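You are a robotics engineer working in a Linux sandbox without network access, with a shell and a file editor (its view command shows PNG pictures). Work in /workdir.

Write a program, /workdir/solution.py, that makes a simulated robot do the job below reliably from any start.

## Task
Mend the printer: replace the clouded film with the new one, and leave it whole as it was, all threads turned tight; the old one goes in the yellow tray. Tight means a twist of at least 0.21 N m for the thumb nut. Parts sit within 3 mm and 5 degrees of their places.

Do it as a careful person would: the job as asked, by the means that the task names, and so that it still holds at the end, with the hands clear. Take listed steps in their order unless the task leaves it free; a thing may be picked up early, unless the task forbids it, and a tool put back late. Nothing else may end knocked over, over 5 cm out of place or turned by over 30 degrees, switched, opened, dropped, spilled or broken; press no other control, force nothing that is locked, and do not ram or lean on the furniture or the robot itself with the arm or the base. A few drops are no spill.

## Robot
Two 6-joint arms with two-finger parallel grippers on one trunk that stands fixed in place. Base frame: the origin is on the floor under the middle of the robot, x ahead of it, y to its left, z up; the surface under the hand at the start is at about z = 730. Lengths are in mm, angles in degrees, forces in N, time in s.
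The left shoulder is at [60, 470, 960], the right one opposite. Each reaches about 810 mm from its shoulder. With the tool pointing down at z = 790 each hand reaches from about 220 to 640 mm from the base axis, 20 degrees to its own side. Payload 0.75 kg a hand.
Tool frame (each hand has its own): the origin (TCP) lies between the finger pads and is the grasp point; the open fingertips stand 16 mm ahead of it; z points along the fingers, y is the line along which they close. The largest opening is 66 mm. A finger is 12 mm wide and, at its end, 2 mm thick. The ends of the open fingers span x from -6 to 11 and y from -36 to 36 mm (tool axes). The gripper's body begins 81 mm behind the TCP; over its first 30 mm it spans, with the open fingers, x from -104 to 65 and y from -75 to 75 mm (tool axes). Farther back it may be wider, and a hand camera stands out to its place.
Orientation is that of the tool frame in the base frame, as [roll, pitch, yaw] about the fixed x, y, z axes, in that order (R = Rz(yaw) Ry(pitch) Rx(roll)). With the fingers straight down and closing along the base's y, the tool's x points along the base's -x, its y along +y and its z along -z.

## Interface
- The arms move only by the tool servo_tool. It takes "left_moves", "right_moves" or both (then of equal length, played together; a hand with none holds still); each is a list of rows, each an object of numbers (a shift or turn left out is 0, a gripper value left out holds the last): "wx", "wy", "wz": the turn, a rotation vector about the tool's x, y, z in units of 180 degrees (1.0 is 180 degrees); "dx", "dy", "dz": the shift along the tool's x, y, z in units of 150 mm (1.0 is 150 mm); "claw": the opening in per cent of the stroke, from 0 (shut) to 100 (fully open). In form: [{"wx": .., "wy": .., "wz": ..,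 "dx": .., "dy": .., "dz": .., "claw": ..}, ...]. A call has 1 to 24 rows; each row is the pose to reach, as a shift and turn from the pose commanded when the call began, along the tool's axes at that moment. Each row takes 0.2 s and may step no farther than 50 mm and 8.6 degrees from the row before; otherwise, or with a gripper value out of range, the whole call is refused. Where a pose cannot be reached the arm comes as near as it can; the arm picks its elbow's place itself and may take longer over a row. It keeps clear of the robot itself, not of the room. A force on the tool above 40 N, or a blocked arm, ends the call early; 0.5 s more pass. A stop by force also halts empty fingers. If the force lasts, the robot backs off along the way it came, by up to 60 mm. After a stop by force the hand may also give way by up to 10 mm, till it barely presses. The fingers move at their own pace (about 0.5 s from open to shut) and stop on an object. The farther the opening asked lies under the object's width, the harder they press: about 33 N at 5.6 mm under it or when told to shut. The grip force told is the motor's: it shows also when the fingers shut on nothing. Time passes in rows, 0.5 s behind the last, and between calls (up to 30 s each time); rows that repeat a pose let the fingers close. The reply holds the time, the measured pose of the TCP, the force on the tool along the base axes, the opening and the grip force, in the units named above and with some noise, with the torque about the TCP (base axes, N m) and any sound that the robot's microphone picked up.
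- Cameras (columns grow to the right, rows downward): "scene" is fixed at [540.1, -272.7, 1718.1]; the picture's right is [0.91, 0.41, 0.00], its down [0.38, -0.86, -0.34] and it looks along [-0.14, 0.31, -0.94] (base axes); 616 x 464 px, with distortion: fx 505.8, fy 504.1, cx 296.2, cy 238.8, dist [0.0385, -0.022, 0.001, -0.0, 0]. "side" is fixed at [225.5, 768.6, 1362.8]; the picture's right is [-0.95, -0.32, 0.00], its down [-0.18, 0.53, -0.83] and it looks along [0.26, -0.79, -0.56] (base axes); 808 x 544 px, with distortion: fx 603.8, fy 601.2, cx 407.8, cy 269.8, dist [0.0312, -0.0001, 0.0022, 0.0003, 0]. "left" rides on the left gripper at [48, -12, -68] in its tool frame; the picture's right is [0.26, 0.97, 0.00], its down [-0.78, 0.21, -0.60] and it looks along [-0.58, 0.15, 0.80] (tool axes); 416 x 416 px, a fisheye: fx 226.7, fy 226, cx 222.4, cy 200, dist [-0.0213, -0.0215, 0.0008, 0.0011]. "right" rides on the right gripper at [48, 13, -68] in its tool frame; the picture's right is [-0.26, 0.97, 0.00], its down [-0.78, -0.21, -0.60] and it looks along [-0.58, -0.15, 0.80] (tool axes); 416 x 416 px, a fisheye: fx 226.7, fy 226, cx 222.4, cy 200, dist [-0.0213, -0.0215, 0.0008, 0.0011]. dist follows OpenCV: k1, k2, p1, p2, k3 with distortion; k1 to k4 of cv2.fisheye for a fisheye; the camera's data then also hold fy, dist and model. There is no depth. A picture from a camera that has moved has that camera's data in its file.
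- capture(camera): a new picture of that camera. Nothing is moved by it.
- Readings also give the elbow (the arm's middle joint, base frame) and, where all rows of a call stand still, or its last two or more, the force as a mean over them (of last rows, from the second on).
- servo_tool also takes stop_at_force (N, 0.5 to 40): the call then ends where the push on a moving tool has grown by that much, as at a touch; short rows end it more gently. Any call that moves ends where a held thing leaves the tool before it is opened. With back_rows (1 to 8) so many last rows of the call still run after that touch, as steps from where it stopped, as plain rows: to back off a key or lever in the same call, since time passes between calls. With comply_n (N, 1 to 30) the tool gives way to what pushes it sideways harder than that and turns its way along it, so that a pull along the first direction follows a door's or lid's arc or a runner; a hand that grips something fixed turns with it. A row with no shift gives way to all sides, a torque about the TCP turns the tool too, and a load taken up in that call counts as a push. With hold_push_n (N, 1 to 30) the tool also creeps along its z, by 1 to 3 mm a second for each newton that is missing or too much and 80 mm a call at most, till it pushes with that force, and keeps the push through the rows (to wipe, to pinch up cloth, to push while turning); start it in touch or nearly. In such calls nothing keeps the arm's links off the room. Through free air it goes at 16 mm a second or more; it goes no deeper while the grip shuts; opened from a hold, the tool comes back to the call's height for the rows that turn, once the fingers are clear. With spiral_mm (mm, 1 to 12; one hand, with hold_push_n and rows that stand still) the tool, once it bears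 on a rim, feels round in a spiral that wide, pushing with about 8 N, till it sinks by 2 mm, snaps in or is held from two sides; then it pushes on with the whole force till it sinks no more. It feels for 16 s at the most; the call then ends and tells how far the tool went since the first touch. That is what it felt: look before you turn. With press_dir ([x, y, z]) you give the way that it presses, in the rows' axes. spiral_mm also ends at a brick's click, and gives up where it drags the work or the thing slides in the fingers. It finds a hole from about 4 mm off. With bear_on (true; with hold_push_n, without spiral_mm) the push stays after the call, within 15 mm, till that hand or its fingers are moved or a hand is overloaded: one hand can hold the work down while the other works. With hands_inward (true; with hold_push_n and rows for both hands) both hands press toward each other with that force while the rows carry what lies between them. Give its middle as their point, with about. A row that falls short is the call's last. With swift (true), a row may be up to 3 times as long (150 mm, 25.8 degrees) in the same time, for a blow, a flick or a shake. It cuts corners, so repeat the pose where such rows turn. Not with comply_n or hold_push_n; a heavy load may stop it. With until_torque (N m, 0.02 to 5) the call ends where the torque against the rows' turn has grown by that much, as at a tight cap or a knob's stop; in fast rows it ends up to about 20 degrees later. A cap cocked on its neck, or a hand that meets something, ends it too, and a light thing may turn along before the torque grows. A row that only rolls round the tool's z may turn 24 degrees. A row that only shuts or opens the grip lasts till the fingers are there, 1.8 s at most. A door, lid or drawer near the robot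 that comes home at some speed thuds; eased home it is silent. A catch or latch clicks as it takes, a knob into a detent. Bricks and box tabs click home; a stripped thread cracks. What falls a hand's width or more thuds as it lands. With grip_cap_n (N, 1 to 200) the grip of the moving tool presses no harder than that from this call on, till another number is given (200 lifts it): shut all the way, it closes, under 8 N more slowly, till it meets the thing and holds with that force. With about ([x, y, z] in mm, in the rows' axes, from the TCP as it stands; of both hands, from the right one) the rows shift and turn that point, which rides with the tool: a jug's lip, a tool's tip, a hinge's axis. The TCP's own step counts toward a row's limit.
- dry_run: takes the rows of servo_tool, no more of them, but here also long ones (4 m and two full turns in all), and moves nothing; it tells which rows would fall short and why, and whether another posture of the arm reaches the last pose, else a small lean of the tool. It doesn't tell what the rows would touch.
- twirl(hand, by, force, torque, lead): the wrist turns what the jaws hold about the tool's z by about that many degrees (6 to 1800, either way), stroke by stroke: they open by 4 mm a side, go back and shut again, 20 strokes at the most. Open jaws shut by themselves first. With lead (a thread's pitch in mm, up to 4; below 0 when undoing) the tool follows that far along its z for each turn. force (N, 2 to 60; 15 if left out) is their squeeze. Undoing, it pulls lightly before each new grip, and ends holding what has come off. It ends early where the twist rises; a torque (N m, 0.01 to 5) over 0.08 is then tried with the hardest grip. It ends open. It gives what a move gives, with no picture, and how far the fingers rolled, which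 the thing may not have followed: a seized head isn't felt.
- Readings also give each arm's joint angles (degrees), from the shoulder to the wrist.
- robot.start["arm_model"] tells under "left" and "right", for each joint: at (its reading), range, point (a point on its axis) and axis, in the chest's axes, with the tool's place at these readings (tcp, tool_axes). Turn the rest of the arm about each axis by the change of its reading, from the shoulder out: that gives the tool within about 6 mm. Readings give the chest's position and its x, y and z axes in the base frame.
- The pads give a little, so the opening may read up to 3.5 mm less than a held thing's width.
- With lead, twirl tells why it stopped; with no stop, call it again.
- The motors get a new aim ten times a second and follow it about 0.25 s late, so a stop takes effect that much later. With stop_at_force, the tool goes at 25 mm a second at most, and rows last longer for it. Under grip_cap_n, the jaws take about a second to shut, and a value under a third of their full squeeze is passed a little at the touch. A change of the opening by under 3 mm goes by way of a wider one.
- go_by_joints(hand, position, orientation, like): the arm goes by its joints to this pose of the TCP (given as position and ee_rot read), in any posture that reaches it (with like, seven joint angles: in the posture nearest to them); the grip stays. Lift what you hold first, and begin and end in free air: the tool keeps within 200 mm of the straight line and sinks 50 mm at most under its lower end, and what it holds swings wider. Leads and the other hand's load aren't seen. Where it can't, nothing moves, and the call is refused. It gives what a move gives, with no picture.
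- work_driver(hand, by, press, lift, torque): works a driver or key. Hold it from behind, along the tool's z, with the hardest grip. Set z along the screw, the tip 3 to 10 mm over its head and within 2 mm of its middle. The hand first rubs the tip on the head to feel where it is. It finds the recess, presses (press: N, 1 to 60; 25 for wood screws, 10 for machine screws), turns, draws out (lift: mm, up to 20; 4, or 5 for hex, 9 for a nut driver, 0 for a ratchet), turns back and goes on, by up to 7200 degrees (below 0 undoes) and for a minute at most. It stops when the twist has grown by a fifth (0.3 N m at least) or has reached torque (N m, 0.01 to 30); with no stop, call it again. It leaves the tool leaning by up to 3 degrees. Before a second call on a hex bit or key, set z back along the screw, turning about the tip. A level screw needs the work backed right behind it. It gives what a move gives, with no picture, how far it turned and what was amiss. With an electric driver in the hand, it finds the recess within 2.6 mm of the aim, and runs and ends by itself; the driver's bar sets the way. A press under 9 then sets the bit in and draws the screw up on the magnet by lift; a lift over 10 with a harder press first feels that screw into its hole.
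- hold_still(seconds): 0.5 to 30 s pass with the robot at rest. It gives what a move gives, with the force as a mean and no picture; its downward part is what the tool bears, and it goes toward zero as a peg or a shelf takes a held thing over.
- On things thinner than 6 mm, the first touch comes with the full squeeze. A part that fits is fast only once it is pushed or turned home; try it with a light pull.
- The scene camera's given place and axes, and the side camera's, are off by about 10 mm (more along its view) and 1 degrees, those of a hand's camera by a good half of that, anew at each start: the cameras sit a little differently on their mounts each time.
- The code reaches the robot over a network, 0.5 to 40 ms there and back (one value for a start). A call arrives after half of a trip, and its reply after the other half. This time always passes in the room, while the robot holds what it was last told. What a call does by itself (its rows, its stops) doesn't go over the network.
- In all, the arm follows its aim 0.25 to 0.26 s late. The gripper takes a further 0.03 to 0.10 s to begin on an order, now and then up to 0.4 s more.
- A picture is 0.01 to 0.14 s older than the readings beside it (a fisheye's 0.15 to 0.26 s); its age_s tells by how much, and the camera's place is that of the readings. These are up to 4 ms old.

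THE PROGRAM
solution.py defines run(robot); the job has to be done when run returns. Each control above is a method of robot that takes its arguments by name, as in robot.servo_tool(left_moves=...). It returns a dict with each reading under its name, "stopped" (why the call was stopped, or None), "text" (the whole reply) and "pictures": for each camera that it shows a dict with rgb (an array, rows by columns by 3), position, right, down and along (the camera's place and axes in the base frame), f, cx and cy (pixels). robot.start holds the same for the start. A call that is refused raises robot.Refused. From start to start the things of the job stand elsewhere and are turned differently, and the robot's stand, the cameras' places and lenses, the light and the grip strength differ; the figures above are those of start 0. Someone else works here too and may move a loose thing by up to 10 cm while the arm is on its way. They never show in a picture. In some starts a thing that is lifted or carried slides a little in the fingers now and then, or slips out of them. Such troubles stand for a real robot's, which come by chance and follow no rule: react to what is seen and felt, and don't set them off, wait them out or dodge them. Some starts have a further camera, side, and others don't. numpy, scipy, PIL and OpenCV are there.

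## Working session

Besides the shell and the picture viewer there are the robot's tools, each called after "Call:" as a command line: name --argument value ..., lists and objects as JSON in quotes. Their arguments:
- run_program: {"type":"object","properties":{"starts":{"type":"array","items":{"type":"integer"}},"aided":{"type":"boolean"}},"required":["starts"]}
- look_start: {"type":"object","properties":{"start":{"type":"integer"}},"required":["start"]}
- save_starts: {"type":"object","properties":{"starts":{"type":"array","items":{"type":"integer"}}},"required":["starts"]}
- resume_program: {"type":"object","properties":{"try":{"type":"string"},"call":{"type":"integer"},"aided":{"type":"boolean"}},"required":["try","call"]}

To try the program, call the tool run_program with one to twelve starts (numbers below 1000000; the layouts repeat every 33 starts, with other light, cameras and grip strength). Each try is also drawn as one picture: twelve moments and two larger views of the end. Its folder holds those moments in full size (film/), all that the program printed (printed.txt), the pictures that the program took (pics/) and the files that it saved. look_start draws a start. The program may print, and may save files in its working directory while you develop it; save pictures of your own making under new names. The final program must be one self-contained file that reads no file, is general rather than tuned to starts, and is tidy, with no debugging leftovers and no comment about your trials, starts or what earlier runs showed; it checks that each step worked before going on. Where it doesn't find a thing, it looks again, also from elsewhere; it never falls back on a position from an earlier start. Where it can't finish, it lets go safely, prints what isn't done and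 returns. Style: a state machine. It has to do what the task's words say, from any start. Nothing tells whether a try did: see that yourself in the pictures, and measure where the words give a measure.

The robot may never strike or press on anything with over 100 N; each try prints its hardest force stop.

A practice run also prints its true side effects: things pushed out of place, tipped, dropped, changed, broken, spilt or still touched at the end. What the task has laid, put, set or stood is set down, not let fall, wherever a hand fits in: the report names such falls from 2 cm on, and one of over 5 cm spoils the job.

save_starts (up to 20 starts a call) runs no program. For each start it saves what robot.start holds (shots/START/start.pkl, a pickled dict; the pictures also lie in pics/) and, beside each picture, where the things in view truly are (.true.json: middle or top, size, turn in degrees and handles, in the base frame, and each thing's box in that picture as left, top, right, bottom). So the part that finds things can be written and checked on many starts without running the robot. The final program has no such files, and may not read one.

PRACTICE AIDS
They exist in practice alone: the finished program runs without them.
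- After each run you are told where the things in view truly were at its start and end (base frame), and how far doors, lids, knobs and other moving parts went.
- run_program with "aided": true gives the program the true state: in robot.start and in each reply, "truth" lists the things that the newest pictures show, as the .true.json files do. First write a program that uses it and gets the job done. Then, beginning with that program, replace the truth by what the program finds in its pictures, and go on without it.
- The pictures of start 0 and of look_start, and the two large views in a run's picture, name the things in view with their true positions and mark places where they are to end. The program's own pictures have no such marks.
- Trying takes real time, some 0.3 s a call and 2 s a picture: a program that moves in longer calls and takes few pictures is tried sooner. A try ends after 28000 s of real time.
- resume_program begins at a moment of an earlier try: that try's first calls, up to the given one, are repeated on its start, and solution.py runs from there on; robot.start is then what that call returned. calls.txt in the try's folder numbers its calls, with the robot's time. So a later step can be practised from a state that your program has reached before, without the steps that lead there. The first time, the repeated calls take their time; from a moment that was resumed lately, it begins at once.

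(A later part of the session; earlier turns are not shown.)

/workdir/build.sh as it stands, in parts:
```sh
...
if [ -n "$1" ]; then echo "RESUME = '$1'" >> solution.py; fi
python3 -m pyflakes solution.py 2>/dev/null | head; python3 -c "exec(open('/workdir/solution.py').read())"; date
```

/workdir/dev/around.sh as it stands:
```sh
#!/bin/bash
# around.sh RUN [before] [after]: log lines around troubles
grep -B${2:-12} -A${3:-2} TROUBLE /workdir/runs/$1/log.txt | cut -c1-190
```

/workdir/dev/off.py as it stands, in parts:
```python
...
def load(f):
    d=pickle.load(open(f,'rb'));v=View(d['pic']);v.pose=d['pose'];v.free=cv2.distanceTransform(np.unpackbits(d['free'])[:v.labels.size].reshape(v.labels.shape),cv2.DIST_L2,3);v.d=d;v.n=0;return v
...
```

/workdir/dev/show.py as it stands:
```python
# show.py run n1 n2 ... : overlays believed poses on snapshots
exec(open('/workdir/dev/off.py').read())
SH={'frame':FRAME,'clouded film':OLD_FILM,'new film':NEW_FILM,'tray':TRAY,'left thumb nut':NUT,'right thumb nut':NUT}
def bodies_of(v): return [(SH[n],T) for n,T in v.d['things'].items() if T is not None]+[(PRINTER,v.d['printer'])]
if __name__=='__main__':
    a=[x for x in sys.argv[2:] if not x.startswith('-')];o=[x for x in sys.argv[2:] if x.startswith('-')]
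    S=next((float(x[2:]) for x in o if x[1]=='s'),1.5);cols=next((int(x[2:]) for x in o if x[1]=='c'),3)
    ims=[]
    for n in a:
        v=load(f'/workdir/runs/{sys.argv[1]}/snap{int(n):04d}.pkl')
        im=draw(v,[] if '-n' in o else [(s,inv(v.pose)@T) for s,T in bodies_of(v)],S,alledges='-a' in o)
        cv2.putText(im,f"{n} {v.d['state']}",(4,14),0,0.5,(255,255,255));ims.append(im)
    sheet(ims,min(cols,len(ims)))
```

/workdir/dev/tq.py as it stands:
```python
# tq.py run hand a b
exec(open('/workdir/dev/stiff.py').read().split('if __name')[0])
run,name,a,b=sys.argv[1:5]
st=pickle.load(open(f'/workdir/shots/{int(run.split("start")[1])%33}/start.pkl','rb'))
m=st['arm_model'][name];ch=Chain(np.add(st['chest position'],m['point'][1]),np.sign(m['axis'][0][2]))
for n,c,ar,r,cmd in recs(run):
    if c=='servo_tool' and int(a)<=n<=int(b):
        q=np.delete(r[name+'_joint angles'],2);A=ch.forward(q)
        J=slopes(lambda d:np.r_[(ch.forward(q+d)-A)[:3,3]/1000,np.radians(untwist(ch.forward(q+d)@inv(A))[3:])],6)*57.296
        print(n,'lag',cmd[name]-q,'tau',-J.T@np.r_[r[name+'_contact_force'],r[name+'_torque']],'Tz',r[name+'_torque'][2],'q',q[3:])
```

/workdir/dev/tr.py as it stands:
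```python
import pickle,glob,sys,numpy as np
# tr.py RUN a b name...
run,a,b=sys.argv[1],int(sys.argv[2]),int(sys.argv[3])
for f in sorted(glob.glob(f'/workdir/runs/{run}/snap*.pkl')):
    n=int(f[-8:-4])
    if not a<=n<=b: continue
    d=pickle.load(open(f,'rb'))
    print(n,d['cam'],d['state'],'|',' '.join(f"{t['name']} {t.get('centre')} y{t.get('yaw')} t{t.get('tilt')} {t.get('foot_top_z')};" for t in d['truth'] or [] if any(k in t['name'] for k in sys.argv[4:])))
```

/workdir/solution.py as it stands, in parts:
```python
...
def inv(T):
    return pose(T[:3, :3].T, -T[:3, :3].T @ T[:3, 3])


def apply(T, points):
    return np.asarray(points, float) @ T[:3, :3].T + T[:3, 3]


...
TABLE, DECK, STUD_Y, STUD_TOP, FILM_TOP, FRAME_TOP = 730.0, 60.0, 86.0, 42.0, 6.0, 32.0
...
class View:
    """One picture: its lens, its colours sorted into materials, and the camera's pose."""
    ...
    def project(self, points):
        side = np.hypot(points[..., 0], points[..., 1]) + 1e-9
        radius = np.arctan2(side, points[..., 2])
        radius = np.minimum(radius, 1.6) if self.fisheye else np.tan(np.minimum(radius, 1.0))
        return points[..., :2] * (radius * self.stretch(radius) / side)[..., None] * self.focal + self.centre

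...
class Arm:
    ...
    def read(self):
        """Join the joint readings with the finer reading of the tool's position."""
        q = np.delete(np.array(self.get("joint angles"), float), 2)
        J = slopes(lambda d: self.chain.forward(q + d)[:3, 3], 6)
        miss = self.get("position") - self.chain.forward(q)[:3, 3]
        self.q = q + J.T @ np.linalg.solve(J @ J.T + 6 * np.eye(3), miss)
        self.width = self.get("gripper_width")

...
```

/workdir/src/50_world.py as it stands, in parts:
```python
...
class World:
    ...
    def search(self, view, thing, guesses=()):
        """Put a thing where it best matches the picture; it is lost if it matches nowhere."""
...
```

```bash
cd /workdir && awk '/STATE screw_on left thumb/{f=1} f{print}' runs/021_start126/log.txt | grep -E "turned|route" | cut -c1-160 | head -8;  awk '/STATE screw_on right thumb/{f=1} f{print}' runs/021_start123/log.txt | grep -E "turned|route" | cut -c1-160 | head -5; grep -E "turned" runs/021_start109/log.txt | head -5 | cut -c1-160; python3 dev/tq.py 021_start109 left 473 481; python3 dev/tr.py 021_start109 475 495 nut printer | cut -c1-260; grep -c caught runs/021_*/log.txt
```

```text
[434 639s]    turned -129 to 2031 z 38.0 [-24.6, 19.3, 1.9] [-0.44, -0.32, 0.19] 26.3 [-0.23 -0.68  0.19] -114.0
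[440 649s]    turned -120 to 1912 z 37.4 [-24.8, 18.4, 0.6] [-0.07, -0.34, 0.19] 26.3 [ 0.92 -0.51  1.48] -113.7
[445 658s]    turned -119 to 1793 z 37.1 [-24.4, 16.3, 0.5] [-0.37, -0.37, 0.19] 26.3 [ 0.74 -0.59  2.02] -113.6
[451 668s]    turned -119 to 1673 z 36.8 [-25.7, 20.5, 2.1] [0.14, -0.34, 0.21] 26.3 [ 1.63 -0.03  1.4 ] -113.7
[456 677s]    turned -121 to 1553 z 36.5 [-15.9, 10.9, 1.6] [0.13, -0.43, 0.12] 26.3 [ 1.8  -0.08  2.12] -114.3
[463 687s]    turned -117 to 1436 z 36.0 [-23.8, 16.6, -0.6] [-0.06, -0.35, 0.2] 26.3 [-0.37  0.01  0.68] -113.8
[469 697s]    turned -119 to 1316 z 35.8 [-25.7, 19.4, 0.6] [0.07, -0.39, 0.17] 26.0 [ 1.09 -0.19  0.18] -113.9
[473 705s]    turned -120 to 1196 z 35.5 [-24.6, 17.3, -0.7] [-0.17, -0.33, 0.25] 26.3 [-0.36 -0.36 -0.27] -113.6
[407 571s]    turned -116 to 2044 z 38.3 [-16.4, -25.6, 1.6] [0.64, -0.11, 0.24] 26.3 [-1.2  -1.38 -1.14] -12.2
[413 580s]    turned -89 to 1954 z 38.3 [-14.1, -24.4, 0.8] [0.04, -0.45, 0.33] 26.2 [-0.5  -0.78 -0.02] -11.5
[418 589s]    turned -118 to 1836 z 37.8 [-15.7, -26.2, 0.2] [0.21, -0.36, 0.3] 26.2 [-2.39 -1.27  0.55] -12.0
[425 598s]    turned -94 to 1742 z 37.7 [-17.2, -27.3, 0.8] [0.16, -0.13, 0.24] 26.3 [ 0.28 -0.6   0.39] -11.6
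[430 607s]    turned -118 to 1624 z 37.2 [-15.9, -25.8, 1.3] [0.5, -0.23, 0.23] 26.2 [-2.24 -1.36  1.46] -12.9
[34 53s]    turned 119 to 119 z 32.5 [-16.5, 27.9, 0.4] [-0.37, 0.11, -0.23] 26.2 [0.16 0.48 1.09] 13.4
[39 61s]    turned 92 to 210 z 32.9 [-17.2, 27.6, 1.3] [-0.56, 0.08, -0.27] 26.2 [-0.18  0.26  0.96] 13.0
[46 71s]    turned 120 to 330 z 33.0 [-17.7, 29.8, -0.2] [-0.64, -0.25, -0.26] 26.2 [-0.14  0.42  0.92] 13.8
[51 80s]    turned 92 to 423 z 33.4 [-17.9, 27.8, 0.5] [-0.61, -0.31, -0.27] 26.2 [-0.9   0.47 -0.61] 13.5
[56 88s]    turned 120 to 543 z 33.7 [-17.1, 27.1, 0.2] [-0.5, -0.29, -0.24] 26.2 [1.14 0.44 0.91] 13.9
473 lag [ 0.   -0.31  0.12 -0.33 -0.25  0.17] tau [-1.01  5.24  4.11  0.69  1.46 -0.02] Tz 0.24 q [-31.3  71.9  72.7]
474 lag [-0.09 -0.05  0.14  0.35 -0.35  0.08] tau [-1.35  8.78  7.29  1.38  3.03  0.03] Tz 0.2 q [-31.9  71.5  73.1]
476 lag [-0.89  1.75 -4.76  3.15  3.15 -2.92] tau [ 2.79 -3.78 -4.88 -0.31 -3.21  0.02] Tz -0.08 q [-34.7  68.   76.1]
478 lag [ 0.   -0.31  0.38 -0.39 -0.46  0.22] tau [-0.78  5.14  3.96  0.76  1.21 -0.03] Tz 0.25 q [-34.8  68.   76.3]
480 lag [-0.01  0.63 -0.43 -0.04 -0.21 -0.11] tau [-2.05  2.16 -4.21 -0.19 -5.64 -0.04] Tz 0.18 q [ 23.5  71.5 -72.4]
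481 lag [ 0.19 -0.26 -0.41 -0.29  0.07  0.08] tau [ 0.1   4.39  3.32  0.76  1.16 -0.03] Tz 0.24 q [-30.1  78.7  72. ]
475 left lower_on_studs left thumb nut | thumb nut [485.0, 12.0, 841.0] y-64.0 t1 [831.0, 852.0]; thumb nut [483.0, -160.0, 832.0] y56.0 t0 [822.0, 842.0]; small printer [504.0, -74.0, 837.0] y-90.0 t0 [730.0, 945.0];
479 left lower_on_studs left thumb nut | thumb nut [481.0, 13.0, 838.0] y-65.0 t0 [828.0, 848.0]; thumb nut [483.0, -160.0, 832.0] y56.0 t0 [822.0, 842.0]; small printer [504.0, -74.0, 837.0] y-89.0 t0 [730.0, 945.0];
482 left screw_on left thumb nut | thumb nut [504.0, 81.0, 743.0] y127.0 t46 [724.0, 762.0]; thumb nut [483.0, -160.0, 832.0] y56.0 t0 [822.0, 842.0]; small printer [504.0, -74.0, 837.0] y-89.0 t0 [730.0, 945.0];
487 scene decide left thumb nut | thumb nut [504.0, 81.0, 743.0] y127.0 t46 [724.0, 762.0]; thumb nut [483.0, -160.0, 832.0] y56.0 t0 [822.0, 842.0]; small printer [504.0, -74.0, 837.0] y-89.0 t0 [730.0, 945.0];
489 scene find left thumb nut | thumb nut [504.0, 81.0, 743.0] y127.0 t46 [724.0, 762.0]; thumb nut [483.0, -160.0, 832.0] y56.0 t0 [822.0, 842.0];
491 left find left thumb nut | thumb nut [504.0, 81.0, 743.0] y127.0 t46 [724.0, 762.0]; thumb nut [483.0, -160.0, 832.0] y56.0 t0 [822.0, 842.0]; small printer [504.0, -74.0, 837.0] y-89.0 t0 [730.0, 945.0];
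493 left find left thumb nut | thumb nut [504.0, 81.0, 743.0] y127.0 t46 [724.0, 762.0]; thumb nut [483.0, -160.0, 832.0] y56.0 t0 [822.0, 842.0]; small printer [504.0, -74.0, 837.0] y-89.0 t0 [730.0, 945.0];
494 scene decide left thumb nut | thumb nut [504.0, 81.0, 743.0] y127.0 t46 [724.0, 762.0]; thumb nut [483.0, -160.0, 832.0] y56.0 t0 [822.0, 842.0]; small printer [504.0, -74.0, 837.0] y-89.0 t0 [730.0, 945.0];
runs/021_start100/log.txt:1
runs/021_start101/log.txt:1
runs/021_start105/log.txt:3
runs/021_start107/log.txt:2
runs/021_start109/log.txt:6
runs/021_start112/log.txt:0
runs/021_start115/log.txt:2
runs/021_start117/log.txt:3
runs/021_start123/log.txt:6
runs/021_start126/log.txt:1
runs/021_start130/log.txt:0
runs/021_start99/log.txt:0
```

```bash
cd /workdir && export OMP_NUM_THREADS=1 OPENBLAS_NUM_THREADS=1 && python3 dev/show.py 021_start109 452 479 482 491 493 489 -s1.2 -c3
```

```text
(no output)
```

View /workdir/tmp/m.png

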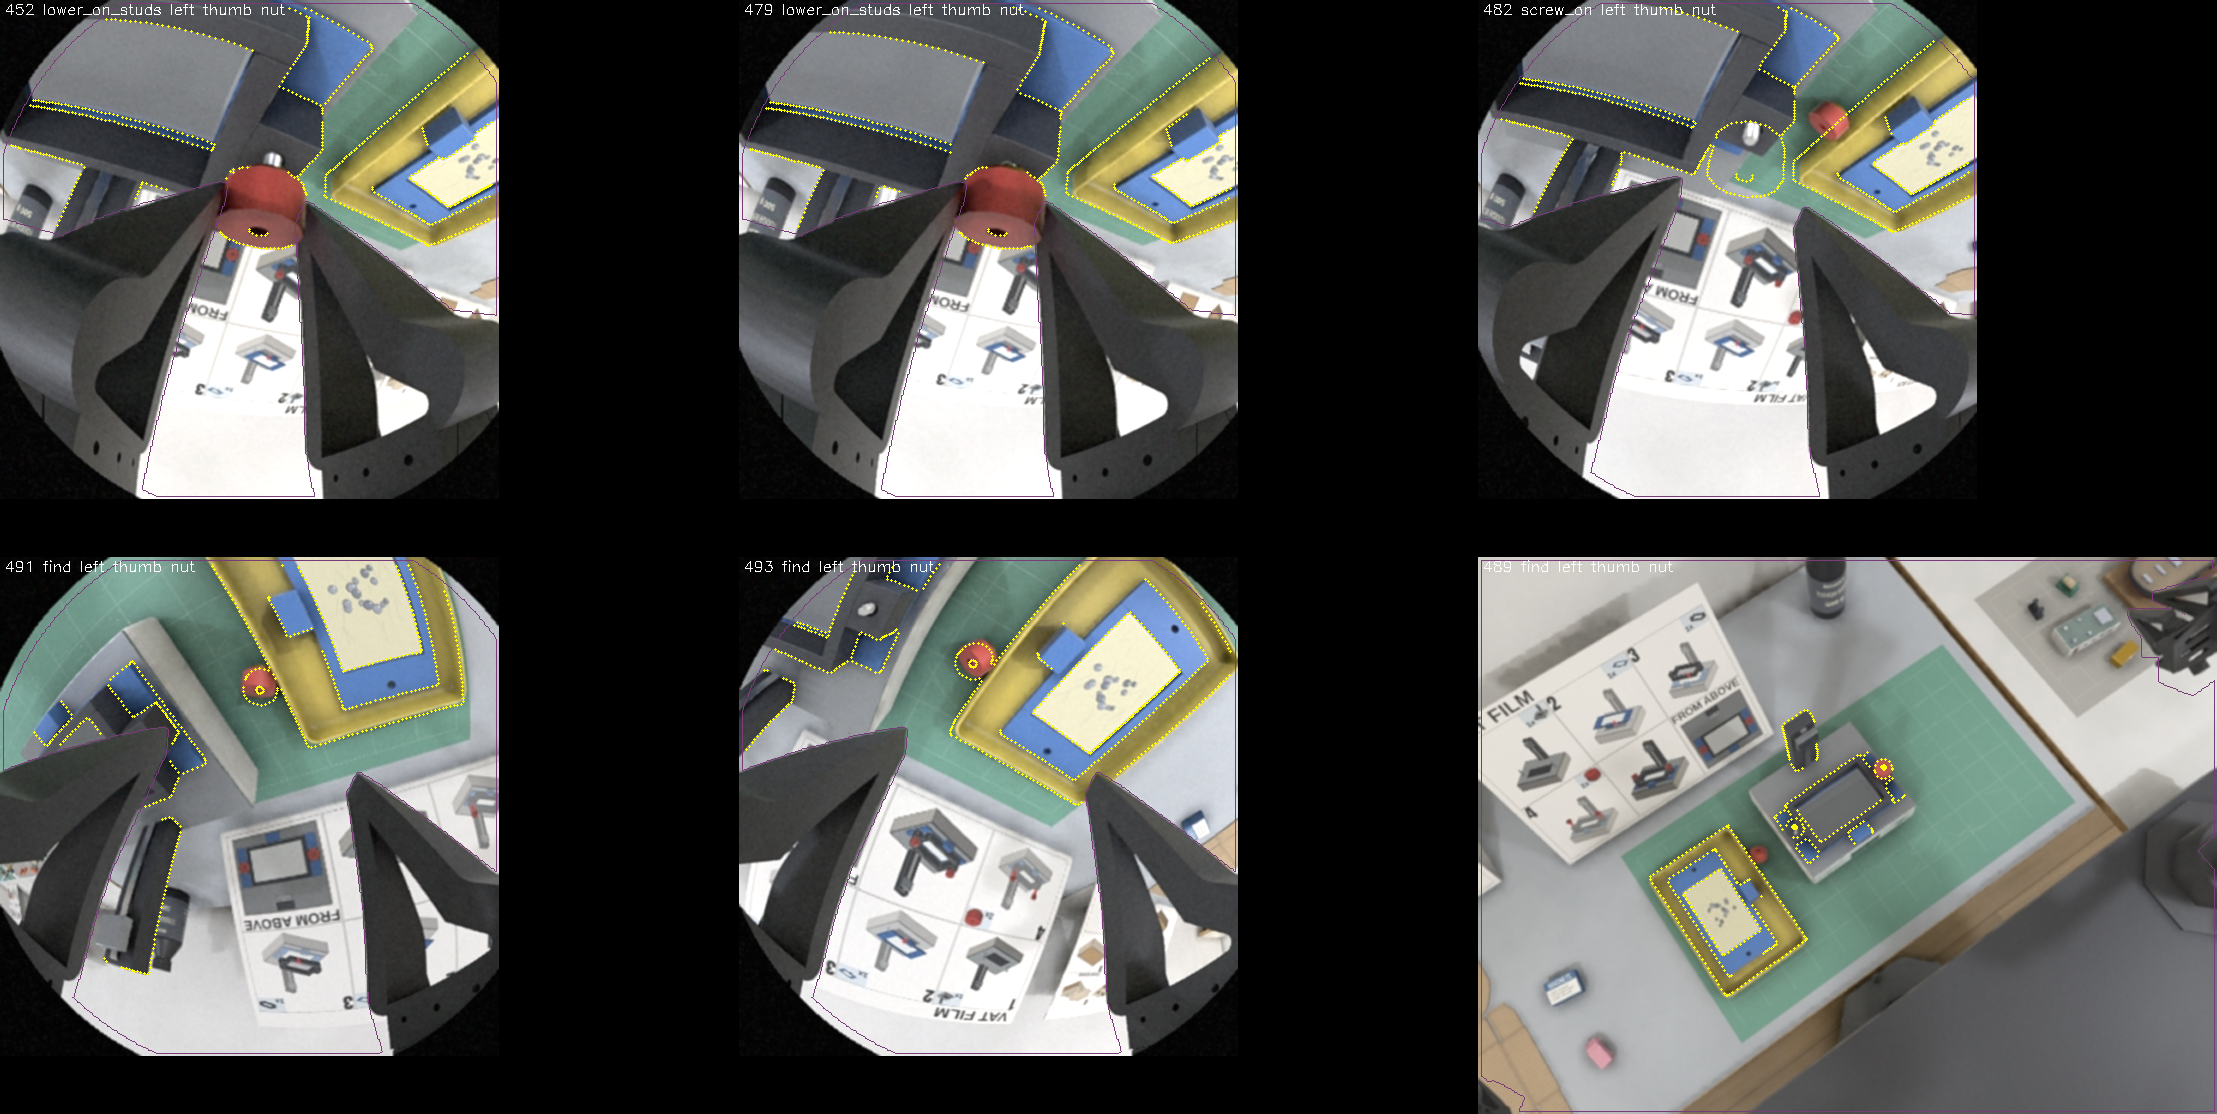

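```bash
cd /workdir && cat > dev/offs.py <<'E'
import sys,glob,re
for f in sorted(sum([glob.glob(f'/workdir/runs/{p}_*/log.txt') for p in sys.argv[1:]],[])):
    cur=None
    for l in open(f):
        if '  plan' in l: plan=' '.join(l.split('plan')[1].split('Printer')[0].split()[-5:])
        if 'offsets' in l: last=re.search(r'offsets (\[.*?\])',l).group(1)
        if 'STATE' in l:
            if cur: print(cur)
            cur=None
            if 'lower_on' in l: cur=f.split('/')[-2]+' '+l.split('studs')[1].split('cpu')[0].replace('thumb nut','')+plan+' '+last
        elif cur and 'offsets' in l: cur+=' >'+last
E
python3 dev/offs.py 021 | grep -v -e film -e frame | sed 's/  */ /g' | cut -c1-250;  python3 dev/offs.py 021 | grep  -e film -e frame | sed 's/  */ /g' | cut -c1-220
```

```text
021_start100 right right yaw 15 lean 0 [0.16 0.32 5.23] >[ 0.68 -0.49 -3.69]
021_start100 left right yaw 45 lean 0 [ 0.82 -0.39 4.12] >[ 0.77 -0.1 -3.22]
021_start101 right right yaw 15 lean 0 [ 0.21 -0.54 5.95] >[ 1.37 0.69 -3.15]
021_start105 right right yaw 45 lean 0 [0.62 0.36 4.2 ] >[ 0.75 1.56 -0.3 ] >[ 1.1 -1.19 -3.47]
021_start105 left right yaw 75 lean 0 [0.01 0.01 5.54] >[1.42 0.6 0.22] >[ 0.2 -1.08 -3.24]
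021_start107 right right yaw -105 lean 0 [0.38 0.03 6.28] >[ 1. -0.96 -3.27]
021_start107 left left yaw -165 lean 0 [-0.3 -0.06 6.7 ] >[-0.42 -0.91 -3.62]
021_start109 right right yaw 15 lean 0 [0.11 0.23 4.61] >[0.47 1.3 0.2 ] >[ 0.07 -1.15 -3.23]
021_start109 left left yaw -15 lean 30 [-0.78 0.55 2.48] >[ 0.24 -1.01 -0.33] >[ 5.26 0.01 -0.44] >[ 0.95 -1.51 -0.4 ] >[ 6.02 1.06 -0.17] >[ 1.86 -0.8 -0.42] >[-2. -0.44 -3.79]
021_start115 right right yaw 15 lean 0 [0.33 0.7 5.16] >[ 1.11 0.05 -3.57]
021_start117 right right yaw 45 lean 0 [ 0. -0.31 2.31] >[ 0.58 -0.4 -3.01]
021_start117 left left yaw -135 lean 0 [ 0.94 -0.54 1.73] >[ 1.61 -0.74 -0.6 ] >[-0.46 -0.94 -3.58]
021_start123 right right yaw 15 lean 30 [-0.68 0.37 4.43] >[-0.61 -2.14 -3.33]
021_start123 left left yaw 75 lean 0 [0.05 0.04 5.67] >[ 0.77 -0.36 -2.96]
021_start126 right right yaw 15 lean 0 [0.61 0.46 6.32] >[ 0.97 -1.03 -3.33]
021_start126 left left yaw -135 lean 30 [-0.59 0.3 5.97] >[-0.76 -0.92 -3.64]
021_start130 right right yaw 45 lean 0 [-0.39 -0.52 4.22] >[ 0.84 -0.17 -2.69]
021_start130 left left yaw 135 lean 0 [ 0.02 -0.52 6.52] >[ 0.13 -0.49 -3.7 ]
021_start99 right right yaw 15 lean 0 [ 0.27 -0.04 6.05] >[-0. -0.53 -3.21]
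021_start99 left left yaw -135 lean 0 [ 0.57 -0.04 5.09] >[-0.8 -1.03 -3.41]
021_start100 new film right yaw 90 lean 0 [-0.52 -0.6 3.94 0.06 -0.6 4.18] >[ -0.95 -0.07 -42.64 0.15 -0.07 -41.51]
021_start100 frame right yaw -90 lean 0 [ 0.32 -0.3 5.83 0.55 -0.29 4.85] >[ 0.6 -0.13 -8.78 0.92 0.71 -25.73] >[ -0.45 0.08 -34.79 0.21 0.09 -35.7 ]
021_start101 new film right yaw 90 lean 0 [-0.22 -0.81 2.1 0.46 -0.81 3.18] >[ 0.17 -0.42 -42.93 0.66 -0.43 -41.49]
021_start101 frame right yaw 90 lean 0 [-0.19 -0.4 5.59 0.16 -0.41 4.96] >[ 0.08 0.87 -9.85 -0.07 0.87 -8.62] >[ -0.4 -0.83 -36.22 0.47 -0.84 -34.74]
021_start105 new film right yaw 90 lean 10 [-0.19 0.29 3.15 -0.44 0.28 4.45] >[ 1.1 0.69 -11.76 1.35 0.67 -9.34] >[ 0.76 0.2 -40.76 0.85 0.2 -40.32]
021_start105 frame right yaw -90 lean 0 [0.18 0.29 4.22 0.06 0.29 4.43] >[ -0.29 0.25 -33.41 0.01 0.25 -34.33]
021_start107 new film right yaw -90 lean -10 [-0.66 -0.1 5.35 0.2 -0.11 6.19] >[ -0.34 -0.5 -43.35 0.33 -0.51 -42.01]
021_start107 frame right yaw 90 lean 0 [-0.34 -0.35 5.3 -0.39 -0.35 5.17] >[ 0.07 0.91 -36.21 0.63 0.88 -33.31]
021_start107 frame right yaw 90 lean 0 [ 0.51 0.23 5.13 -0.12 0.23 5.02] >[ 0.71 0.97 -14.12 -0.51 0.87 -8.17] >[-0.14 0.8 -6.24 -0.17 0.8 -7.86] >[ 0.8 0.5 -33.92 0.74 0.49 -35.23]
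021_start109 new film right yaw -90 lean 0 [ 0.19 0.21 2.27 -0.52 0.21 3.09] >[ 1.01 0.39 -41.81 1.01 0.39 -41.67]
021_start109 frame right yaw 90 lean 0 [-0.31 -0.58 6.02 -0.4 -0.58 5.55] >[ 0.78 1.25 -35.8 0.83 1.25 -35.24]
021_start115 new film right yaw 90 lean 0 [ 0.12 -0.2 5.14 0.54 -0.21 6.47] >[ 1.05 0.67 -11.24 1.4 0.67 -10.7 ] >[ 0.07 -0.33 -42.21 -0.54 -0.33 -41.95]
021_start115 frame right yaw 90 lean 0 [0.27 0.43 6.11 0.32 0.43 5.86] >[ 1.75 1.04 -10.23 0.91 1.04 -10.22] >[ -0.37 -1.14 -36.41 -1.13 -1.13 -35.92]
021_start117 new film right yaw 90 lean 10 [-0.36 0.39 6.9 0.38 0.39 6.18] >[ 1.5 2.38 -2.77 1.96 2.37 -0.63] >[ 0.6 0.37 -31.9 0.56 0.12 -41.14] >[ 0.58 0.35 -42.6 -0.8 0.34 -41.53]
021_start117 frame right yaw 90 lean 10 [-0.46 -0.27 6.56 -0.17 -0.27 6.13] >[ 0.32 0.91 -36.6 0.95 0.9 -35.04]
021_start123 new film right yaw -90 lean -30 [-0.68 0.06 3.97 0.08 0.06 5.21] >[ 0.67 1.24 -14.69 0.88 1.19 -10.6 ] >[ -0.02 0.75 -44.27 -0.89 0.57 -36.52] >[ 0.11 1.65 -38.85 0.67 1.64 -38.2 ] >[ -0.2 1.05 -44.26 0.64 0
021_start123 frame left yaw -90 lean 0 [-0.12 0.66 5.54 -0.12 0.66 5.26] >[ 0.99 -0.26 -34.95 0.81 -0.26 -35.37]
021_start126 new film right yaw 180 lean 10 [ 0.34 -0.21 4.13 0.11 -0.21 3.91] >[ 0.59 -0.31 -41.08 1.82 -0.33 -38.95] >[ 0.94 -0.31 -41.48 1.44 -0.33 -39.03]
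021_start126 frame right yaw 90 lean 0 [-0.11 -0.56 5.82 -0.36 -0.56 5.3 ] >[ 0.57 1.06 -35.97 0.95 1.06 -35.32]
021_start130 new film right yaw -90 lean 0 [-0.34 -0.32 6.05 -0.44 -0.32 5.91] >[ 0.09 0.07 -40.23 0.47 0.07 -41.27]
021_start130 frame right yaw 90 lean 0 [-0.5 0.38 2.57 -0.56 0.38 2.58] >[ 0.01 0.84 -36. 0.35 0.84 -34.79]
021_start99 new film right yaw -90 lean 0 [ 0.04 -0.07 6.54 -0.21 -0.07 6.58] >[ -0.06 -0.42 -41.57 -0.04 -0.42 -41.99]
021_start99 frame right yaw 90 lean 0 [-0.17 0.11 5.54 -0.11 0.1 5.7 ] >[ -0.15 0.48 -35.24 -0.49 0.48 -34.05]
```

```bash
cd /workdir && export OMP_NUM_THREADS=1 OPENBLAS_NUM_THREADS=1 && cat dev/show.py | head -40; cat > dev/studs.py <<'E'
exec(open('/workdir/solution.py').read())
import glob
tiles=[]
for f in sorted(glob.glob('/workdir/runs/021_*/snap*.pkl')):
    d=pickle.load(open(f,'rb'))
    if not (d['state'].startswith('mount') and 'nut' in d['state']): continue
    key=(f.split('/')[-2],d['state'])
    if key in globals().setdefault('done',set()): continue
    done.add(key)
    v=View(d['pic']);v.pose=d['pose'];y=STUD_Y if 'left' in d['state'] else -STUD_Y
    C=inv(v.pose)@d['printer']
    c=v.project(apply(C,(0,y,38)))
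    x0,y0=int(c[0])-25,int(c[1])-25
    t=cv2.resize(np.asarray(d['pic']['rgb'])[y0:y0+50,x0:x0+50],None,fx=6,fy=6,interpolation=cv2.INTER_CUBIC)[...,::-1].copy()
    a=np.linspace(0,6.283,24)
    for r,z,col in ((3,32,(0,255,255)),(3,42,(0,0,255))):
        for p in v.project(apply(C,np.c_[r*np.cos(a),y+r*np.sin(a),a*0+z])): cv2.circle(t,tuple(np.int32((p-(x0,y0)+.5)*6)),1,col,-1)
    cv2.putText(t,f.split('/')[-2][4:]+' '+f[-8:-4],(2,12),0,.45,(0,255,0))
    tiles.append(t)
while len(tiles)%5: tiles.append(tiles[0]*0)
cv2.imwrite('/workdir/tmp/m.png',np.vstack([np.hstack(tiles[i:i+5]) for i in range(0,len(tiles),5)]))
E
python3 dev/studs.py
```

```text
# show.py run n1 n2 ... : overlays believed poses on snapshots
exec(open('/workdir/dev/off.py').read())
SH={'frame':FRAME,'clouded film':OLD_FILM,'new film':NEW_FILM,'tray':TRAY,'left thumb nut':NUT,'right thumb nut':NUT}
def bodies_of(v): return [(SH[n],T) for n,T in v.d['things'].items() if T is not None]+[(PRINTER,v.d['printer'])]
if __name__=='__main__':
    a=[x for x in sys.argv[2:] if not x.startswith('-')];o=[x for x in sys.argv[2:] if x.startswith('-')]
    S=next((float(x[2:]) for x in o if x[1]=='s'),1.5);cols=next((int(x[2:]) for x in o if x[1]=='c'),3)
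    ims=[]
    for n in a:
        v=load(f'/workdir/runs/{sys.argv[1]}/snap{int(n):04d}.pkl')
        im=draw(v,[] if '-n' in o else [(s,inv(v.pose)@T) for s,T in bodies_of(v)],S,alledges='-a' in o)
        cv2.putText(im,f"{n} {v.d['state']}",(4,14),0,0.5,(255,255,255));ims.append(im)
    sheet(ims,min(cols,len(ims)))
```

View /workdir/tmp/m.png

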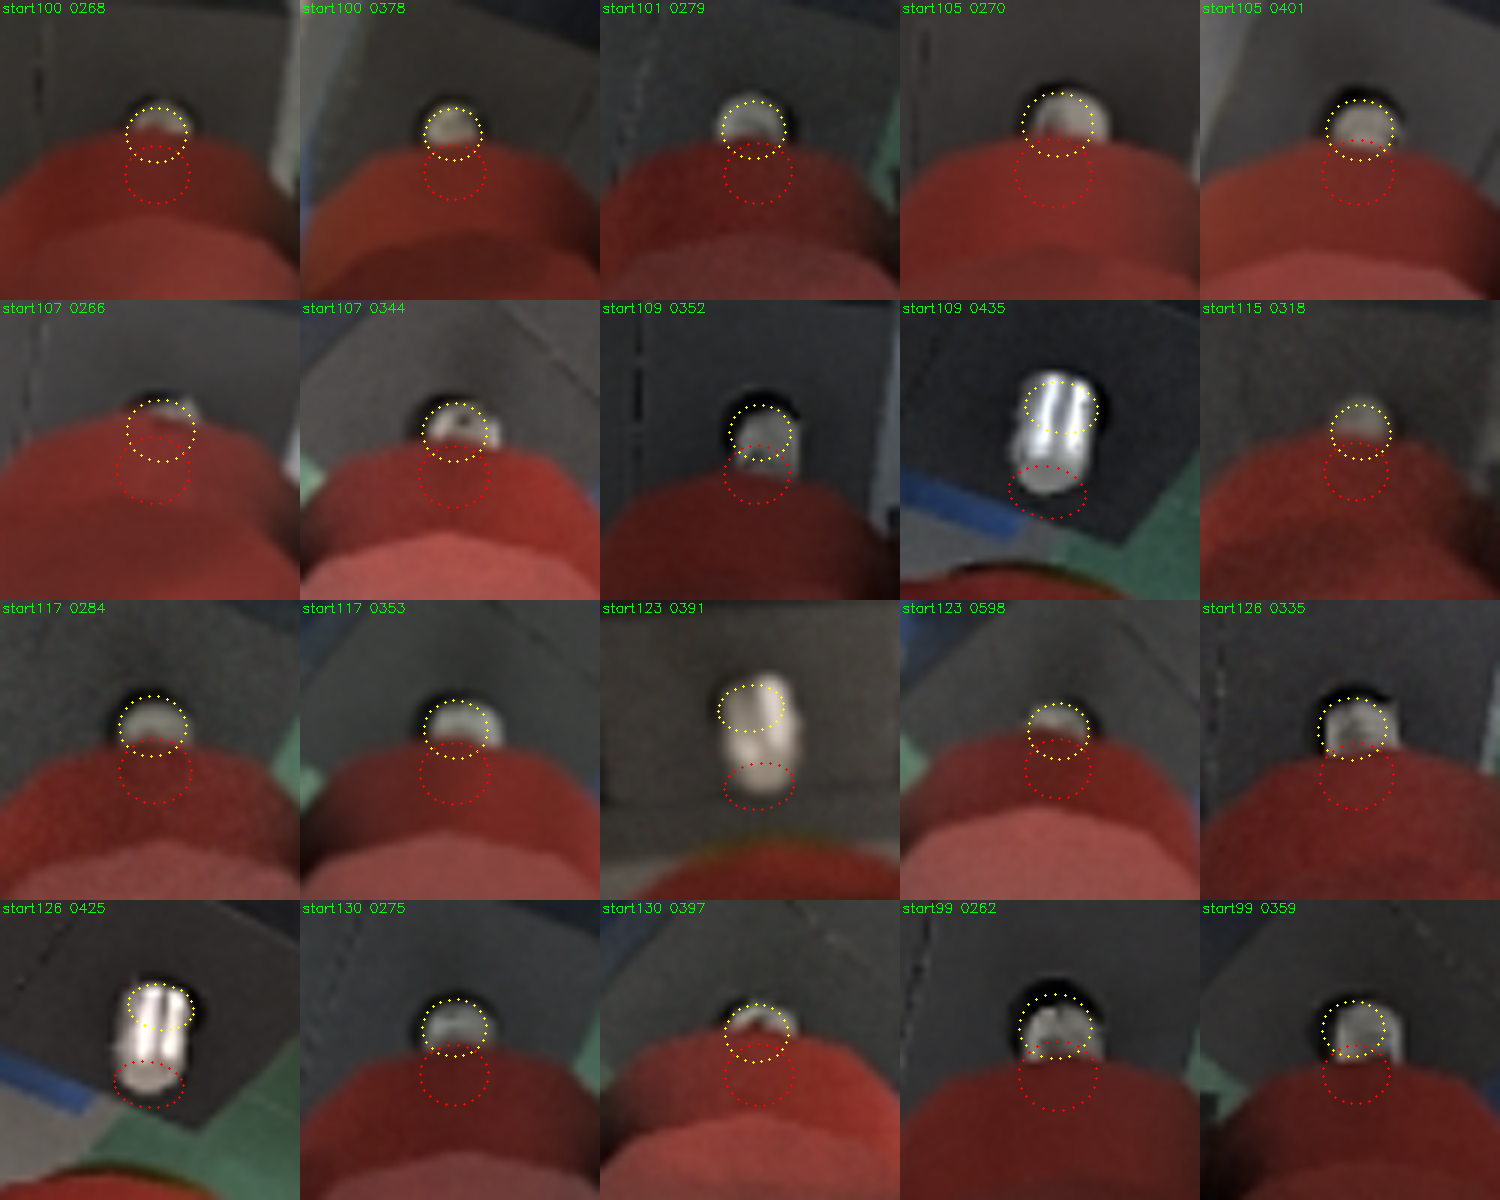

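```bash
cd /workdir && grep -l "left the tool" runs/*/log.txt | tr '\n' ' '; echo; dev/around.sh 021_start107 5 12 | head -24; echo == 112; dev/around.sh 021_start112 9 6 | head -32
```

```text
runs/021_start100/log.txt runs/021_start101/log.txt runs/021_start105/log.txt runs/021_start115/log.txt runs/021_start123/log.txt runs/021_start130/log.txt 
[395 579s] STATE decide left thumb nut cpu 51
[396 579s] STATE inspect left thumb nut cpu 51
[396 579s]   route left 791 0 6 [19. 30.]
[398 582s]   look left q 0.86 339 [ 0.49  0.56  0.82 -0.02 -0.05  0.23]
[398 582s]   search left new film q 0.75 84 [427.48  28.1  789.73] -180 err [14.5  2.  -0.3] -180 tilt 0
[398 582s] TROUBLE the new film does not show in its place
[398 582s] STATE recover new film cpu 53
[402 588s] STATE decide new film cpu 53
[403 588s] STATE unscrew left thumb nut cpu 53
[403 588s]   strokes left (0, np.float64(-211.7323136633271), np.float64(124.26768633667292))
[403 588s]   route left 791 0 15 [30. 12.]
[405 592s]   look left q 0.90 188 [-0.58  0.3  -0.66 -0.18  0.33  0.09]
[405 592s]   measure left thumb nut q 1.00 72 [ 1.12 -0.18 -0.65 -0.05  0.05  0.14] err [-4.8  2.   1. ] 0 tilt 0
[407 594s]   look left q 0.83 156 [-0.56 -0.39 -0.45  0.02  0.35 -0.02]
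[407 594s]   measure left thumb nut q 0.97 73 [ 1.06 -0.18 -0.13  0.05  0.1  -0.24] err [-4.9  1.9  0.8] 0 tilt 0
[407 594s]    settled 0 [-0.21  0.61 -0.16 -0.   -0.08  0.11]
[408 595s]   grip 25.9 33.1
[409 599s]    turned 333 to 333 z 33.1 [-6.1, 4.8, -3.5] [-0.06, -0.36, 0.02] 26.3 [-0.45  0.24  0.84] 123.9
--
[530 792s] STATE pick new film cpu 73
[530 792s]   plan new film right yaw 180 lean 40 NoneType [ 519.   -210.    730.78] 180
[530 792s]   route right 851 0 10 [30. 24.]
[532 800s]   look right q 0.66 145 [-0.68 -0.17  0.57 -0.06 -0.48  0.05]
[532 800s]   search right new film q 0.95 160 [427.9   27.99 789.54] 0 err [-5.1  2.1 -0.4] -0 tilt 0
== 112
[169 276s]    slide 27.0 lag 2.2 [-1.07  0.68] [3.7, -6.7, -9.0]
[170 277s]    slide 36.0 lag 0.7 [-0.27  0.52] [7.1, -11.8, -7.8]
[171 278s]    slide 45.0 lag -0.3 [-0.3   0.13] [14.5, -24.3, -5.4]
[172 280s]    slide 54.0 lag 1.7 [-0.11  1.2 ] [9.5, -16.7, -5.3]
[173 280s]   look left q 1.00 26 [ 0.5   0.22 -0.03  0.14 -0.03 -0.01]
[173 280s]   measure clouded film q 1.00 292 [ 0.34  0.12 -0.72  0.2  -0.13 -0.01] err [ 2.6  3.1 -1.5] 1 tilt 1
[173 280s] STATE set_down clouded film cpu 29
[173 280s]   route left 949 0 44 [ 8. 25.]
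[174 282s]   reply servo_tool ['stopped in row 8 (left hand): the force on the tool passed its limit at 40 N (the readings are from after the stop); the commanded pose is now the measured on
[174 282s] TROUBLE stopped in row 8 (left hand): the force on the tool passed its limit at 40 N (the readings are from after the stop); the commanded pose is now the measured one
[174 282s] STATE recover clouded film cpu 29
[177 284s]   look left q 1.00 10 [-0.6   0.31  0.43  0.14  0.03 -0.11]
[177 284s]   measure clouded film q 0.99 299 [-0.02  0.03  0.24  0.15  0.1  -0.01] err [ 2.9  2.8 -1.4] 0 tilt 12
[178 284s]   search scene left thumb nut q 1.00 33 [303.68 -13.14 728.63] 120 err [ 1.7  1.8 -1.4] 2 tilt 0
[178 284s]   search scene right thumb nut q 1.00 33 [ 314.21 -240.17  729.31] 120 err [ 5.2  1.8 -0.7] 2 tilt 0
[178 284s]   search scene frame q 0.94 170 [ 368.65 -359.77  729.03] 151 err [ 6.7  2.2 -1. ] 1 tilt 0
[178 284s]   search scene new film q 0.98 122 [ 529.82 -332.38  728.18] 171 err [ 6.7  5.  -1.8] 2 tilt 0
[178 284s]   plan clouded film left yaw 90 lean -31 Thing [15.  0.  4.] 0
[178 284s] STATE set_down clouded film cpu 31
[178 284s]   route left 869 0 35 [30. 25.]
[179 288s]   reply servo_tool ['stopped in row 8 (left hand): the force on the tool passed its limit at 40 N (the readings are from after the stop); the commanded pose is now the measured on
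[179 288s] TROUBLE stopped in row 8 (left hand): the force on the tool passed its limit at 40 N (the readings are from after the stop); the commanded pose is now the measured one
[179 288s] STATE recover clouded film cpu 31
[182 290s]   look left q 1.00 11 [ 0.2   0.33  0.15  0.02 -0.01  0.03]
[182 290s]   measure clouded film q 1.00 308 [ 0.12  0.08  0.1   0.12 -0.04  0.  ] err [ 2.4  2.6 -1.1] -5 tilt 33
[183 290s]   search scene left thumb nut q 1.00 33 [303.69 -13.11 728.63] 120 err [ 1.7  1.8 -1.4] 2 tilt 0
[183 290s]   search scene right thumb nut q 1.00 33 [ 314.24 -240.19  729.31] 120 err [ 5.2  1.8 -0.7] 2 tilt 0
[183 290s]   search scene frame q 0.94 170 [ 368.97 -360.12  727.71] -29 err [ 7.   1.8 -2.3] 1 tilt 0
[183 290s]   search scene new film q 0.98 126 [ 529.81 -332.28  728.18] 171 err [ 6.7  5.1 -1.8] 2 tilt 0
[183 290s]   plan clouded film left yaw 90 lean -31 Thing [15.  0.  4.] 0
[183 290s] STATE set_down clouded film cpu 33
[183 290s]   route left 849 0 29 [30. 25.]
```

```bash
cd /workdir && echo == 115; dev/around.sh 021_start115 5 6 | head -13; echo == 126; dev/around.sh 021_start126 4 10 | head -18; export OMP_NUM_THREADS=1 OPENBLAS_NUM_THREADS=1; python3 dev/show.py 021_start107 398 -s2 -c1
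```

```text
== 115
[263 438s] STATE pick frame cpu 45
[263 438s]   plan frame right yaw -90 lean 0 Printer [0. 0. 6.] 0
[263 438s]   route right 809 0 5 [30. 30.]
[265 442s]   look right q 0.90 36 [-0.17  1.72  1.18  0.31 -0.08 -0.13]
[265 442s]   search right frame q 0.66 169 [ 277.54 -197.15  728.61] 1 err [ 4.3 -0.1 -1.4] 0 tilt 0
[265 442s] TROUBLE the frame has moved
[265 442s] STATE recover frame cpu 46
[269 446s] STATE decide frame cpu 46
[270 446s]   search scene left thumb nut q 1.00 17 [302.99  13.61 728.03] 1 err [ 3.  -0.4 -2. ] 0 tilt 0
[270 446s]   search scene right thumb nut q 1.00 17 [ 450.11 -254.05  729.3 ] 91 err [ 5.  -0.1 -0.7] -0 tilt 0
[270 446s]   search scene clouded film q 1.00 152 [412.16 163.01 734.89] -90 err [ 3.  -1.   0.9] 0 tilt 0
[270 446s]   search scene tray q 0.82 80 [408.42 175.52 728.22] 91 
--
== 126
[398 586s]   route right 790 0 12 [12. 30.]
[399 592s]   route left 790 0 11 [30. 30.]
[401 596s]   look left q 0.86 97 [-0.09 -1.46  0.45  0.14  0.04 -0.17]
[401 596s]   search left left thumb nut NOT FOUND
[401 596s] TROUBLE the left thumb nut is not where it was
[401 596s] STATE recover left thumb nut cpu 56
[405 600s] STATE decide left thumb nut cpu 56
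[406 600s]   search scene clouded film q 1.00 173 [458.57 191.44 734.03] 91 err [-2.3  5.4 -0. ] 1 tilt 0
[406 600s]   search scene tray q 0.53 50 [454.94 182.64 728.46] 91 err [-0.1  7.6 -1.5] -89 tilt 0
[406 600s] STATE find left thumb nut cpu 58
[406 600s]   route left 790 0 14 [30. 30.]
[408 605s]   search scene left thumb nut NOT FOUND
[408 605s]   route left 790 0 10 [30. 30.]
[410 609s]   look left q 0.90 212 [-0.17  0.01 -1.17 -0.   -0.05 -0.02]
[410 609s]   search left left thumb nut q 0.90 37 [294.74  48.24 729.37] 1 err [-2.3  4.3 -0.6] -2 tilt 0
```

View /workdir/tmp/m.png

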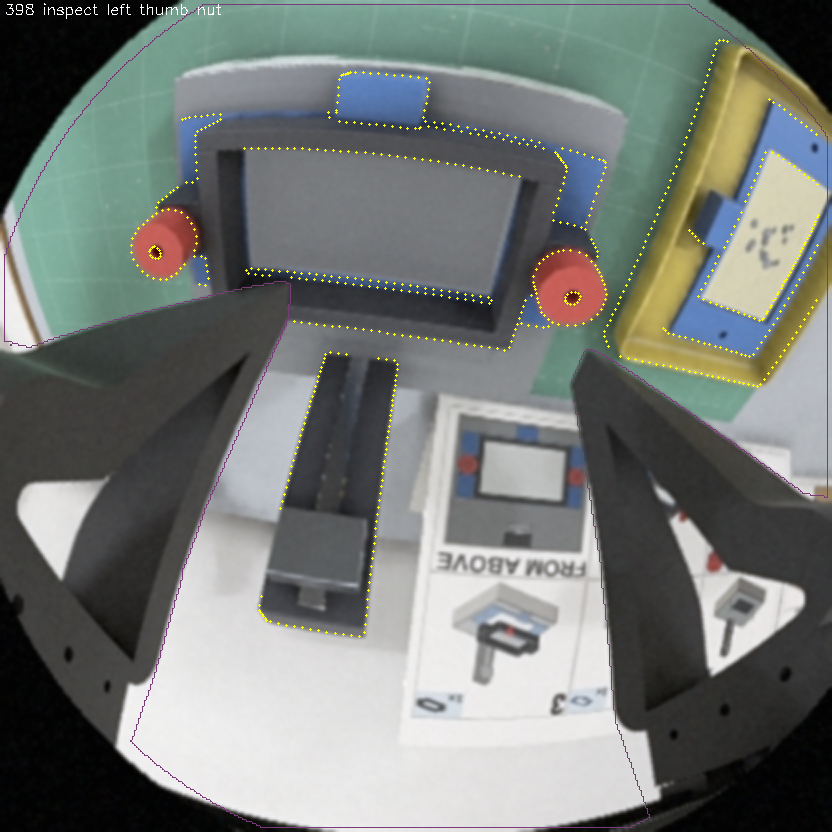

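```bash
cd /workdir && export OMP_NUM_THREADS=1 OPENBLAS_NUM_THREADS=1; cat dev/refit.py | head -30; python3 dev/refit.py "021_start107:398:new film" "021_start126:401:left thumb nut" "021_start115:265:frame"; python3 dev/tr.py 021_start115 190 266 frame | cut -c1-140 | sed -n '1,3p;$p'; python3 dev/tr.py 021_start126 395 411 nut | cut -c1-200; grep -n "frame" runs/021_start115/log.txt | grep -e search -e measure | cut -c1-150 | head -12; python3 dev/show.py 021_start126 398 401 408 410 -s1.2 -c2
```

```text
# refit.py run:n:thing ... : refit a thing in snapshots and draw
exec(open('/workdir/dev/show.py').read().split("if __name__")[0])
ims=[]
for a in sys.argv[1:]:
    r,n,name=a.split(':');v=load(f'/workdir/runs/{r}/snap{int(n):04d}.pkl')
    sh,T=(PRINTER,v.d['printer']) if name=='printer' else next((SH[k],T) for k,T in v.d['things'].items() if k.startswith(name))
    o=[b for b in bodies_of(v) if b[1] is not T]
    f=Fit(v,[(sh,shift())],T,spread((8,8,2,1,1,10)),o,14);print(a,round(f.quality,2),f.count,untwist(inv(T)@f.pose))
    ims.append(draw(v,[(s,inv(v.pose)@P) for s,P in [(sh,f.pose)]+o],1.5)[:440])
sheet(ims,3)
021_start107:398:new film 0.83 63 [-1.41 -0.28 -0.21  0.13 -0.06 -0.18]
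021_start126:401:left thumb nut 0.0 0 [-0.  0.  0.  0. -0. -0.]
021_start115:265:frame 0.65 167 [ 0.03  0.06  0.68 -0.17  0.7   0.13]
197 right set_down frame | vat frame [273.0, -197.0, 743.0] y91.0 t0 [730.0, 756.0];
198 scene decide frame | vat frame [273.0, -197.0, 743.0] y91.0 t0 [730.0, 756.0];
201 left pick clouded film | vat frame [273.0, -197.0, 743.0] y91.0 t0 [730.0, 756.0];
265 right pick frame | vat frame [273.0, -197.0, 743.0] y91.0 t0 [730.0, 756.0];
397 right tighten right thumb nut | thumb nut [361.0, 37.0, 740.0] y3.0 t0 [730.0, 750.0]; thumb nut [483.0, -160.0, 832.0] y49.0 t0 [822.0, 842.0];
398 scene decide right thumb nut | thumb nut [361.0, 37.0, 740.0] y3.0 t0 [730.0, 750.0]; thumb nut [483.0, -160.0, 832.0] y49.0 t0 [822.0, 842.0];
401 left pick left thumb nut | thumb nut [297.0, 44.0, 740.0] y3.0 t0 [730.0, 750.0]; thumb nut [483.0, -160.0, 832.0] y49.0 t0 [822.0, 842.0];
406 scene decide left thumb nut | thumb nut [297.0, 44.0, 740.0] y3.0 t0 [730.0, 750.0]; thumb nut [483.0, -160.0, 832.0] y49.0 t0 [822.0, 842.0];
408 scene find left thumb nut | thumb nut [297.0, 44.0, 740.0] y3.0 t0 [730.0, 750.0]; thumb nut [483.0, -160.0, 832.0] y49.0 t0 [822.0, 842.0];
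410 left find left thumb nut | thumb nut [297.0, 44.0, 740.0] y3.0 t0 [730.0, 750.0]; thumb nut [483.0, -160.0, 832.0] y49.0 t0 [822.0, 842.0];
411 scene decide left thumb nut | thumb nut [297.0, 44.0, 740.0] y3.0 t0 [730.0, 750.0]; thumb nut [483.0, -160.0, 832.0] y49.0 t0 [822.0, 842.0];
218:[185 325s]   measure frame q 0.92 194 [-0.48 -0.07  0.01 -0.07 -0.3  -0.09] err [ 3.5 -0.1 -2.9] 0 tilt 1
222:[188 334s]   measure frame q 0.83 206 [ 0.05 -0.04 -0.03  0.2   0.67  0.07] err [ 4.3  0.2 -1.8] 0 tilt 1
228:[197 344s]   search right frame q 0.64 166 [ 277.67 -197.06  728.11] -179 err [ 4.5  0.  -1.9] 0 tilt 0
265:[227 383s]   search scene frame q 0.72 105 [ 277.94 -197.89  728.64] 1 err [ 4.9 -0.9 -1.4] 0 tilt 0
318:[265 442s]   search right frame q 0.66 169 [ 277.54 -197.15  728.61] 1 err [ 4.3 -0.1 -1.4] 0 tilt 0
330:[272 450s]   search right frame q 0.62 159 [ 276.89 -196.61  728.22] 1 err [ 3.7  0.5 -1.8] 0 tilt 0
332:[274 453s]   search right frame q 0.59 182 [ 277.36 -196.5   728.31] 1 err [ 4.3  0.6 -1.7] 0 tilt 0
336:[278 458s]   measure frame q 0.80 202 [ 0.85  0.23 -0.23  0.32  0.13  0.33] err [ 3.2  0.2 -2. ] 1 tilt 0
340:[281 468s]   measure frame q 0.91 209 [ 0.28  0.3  -0.26  0.12 -0.08 -0.23] err [ 4.1  0.6 -2.1] 0 tilt 1
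343:[287 472s]   measure frame q 0.90 195 [-0.09 -0.02 -0.17 -0.1   0.08  0.03] err [ 3.2  0.2 -2.1] 0 tilt 0
347:[290 474s]   measure frame q 0.91 179 [ 0.1   0.13  0.02  0.16  0.19 -0.1 ] err [ 3.3  0.4 -2.5] 0 tilt 0
356:[296 479s]   measure frame q 0.94 226 [-0.24  0.19  1.83  0.32  1.45 -0.22] err [ 3.9 -0.  -1.6] 0 tilt 2
```

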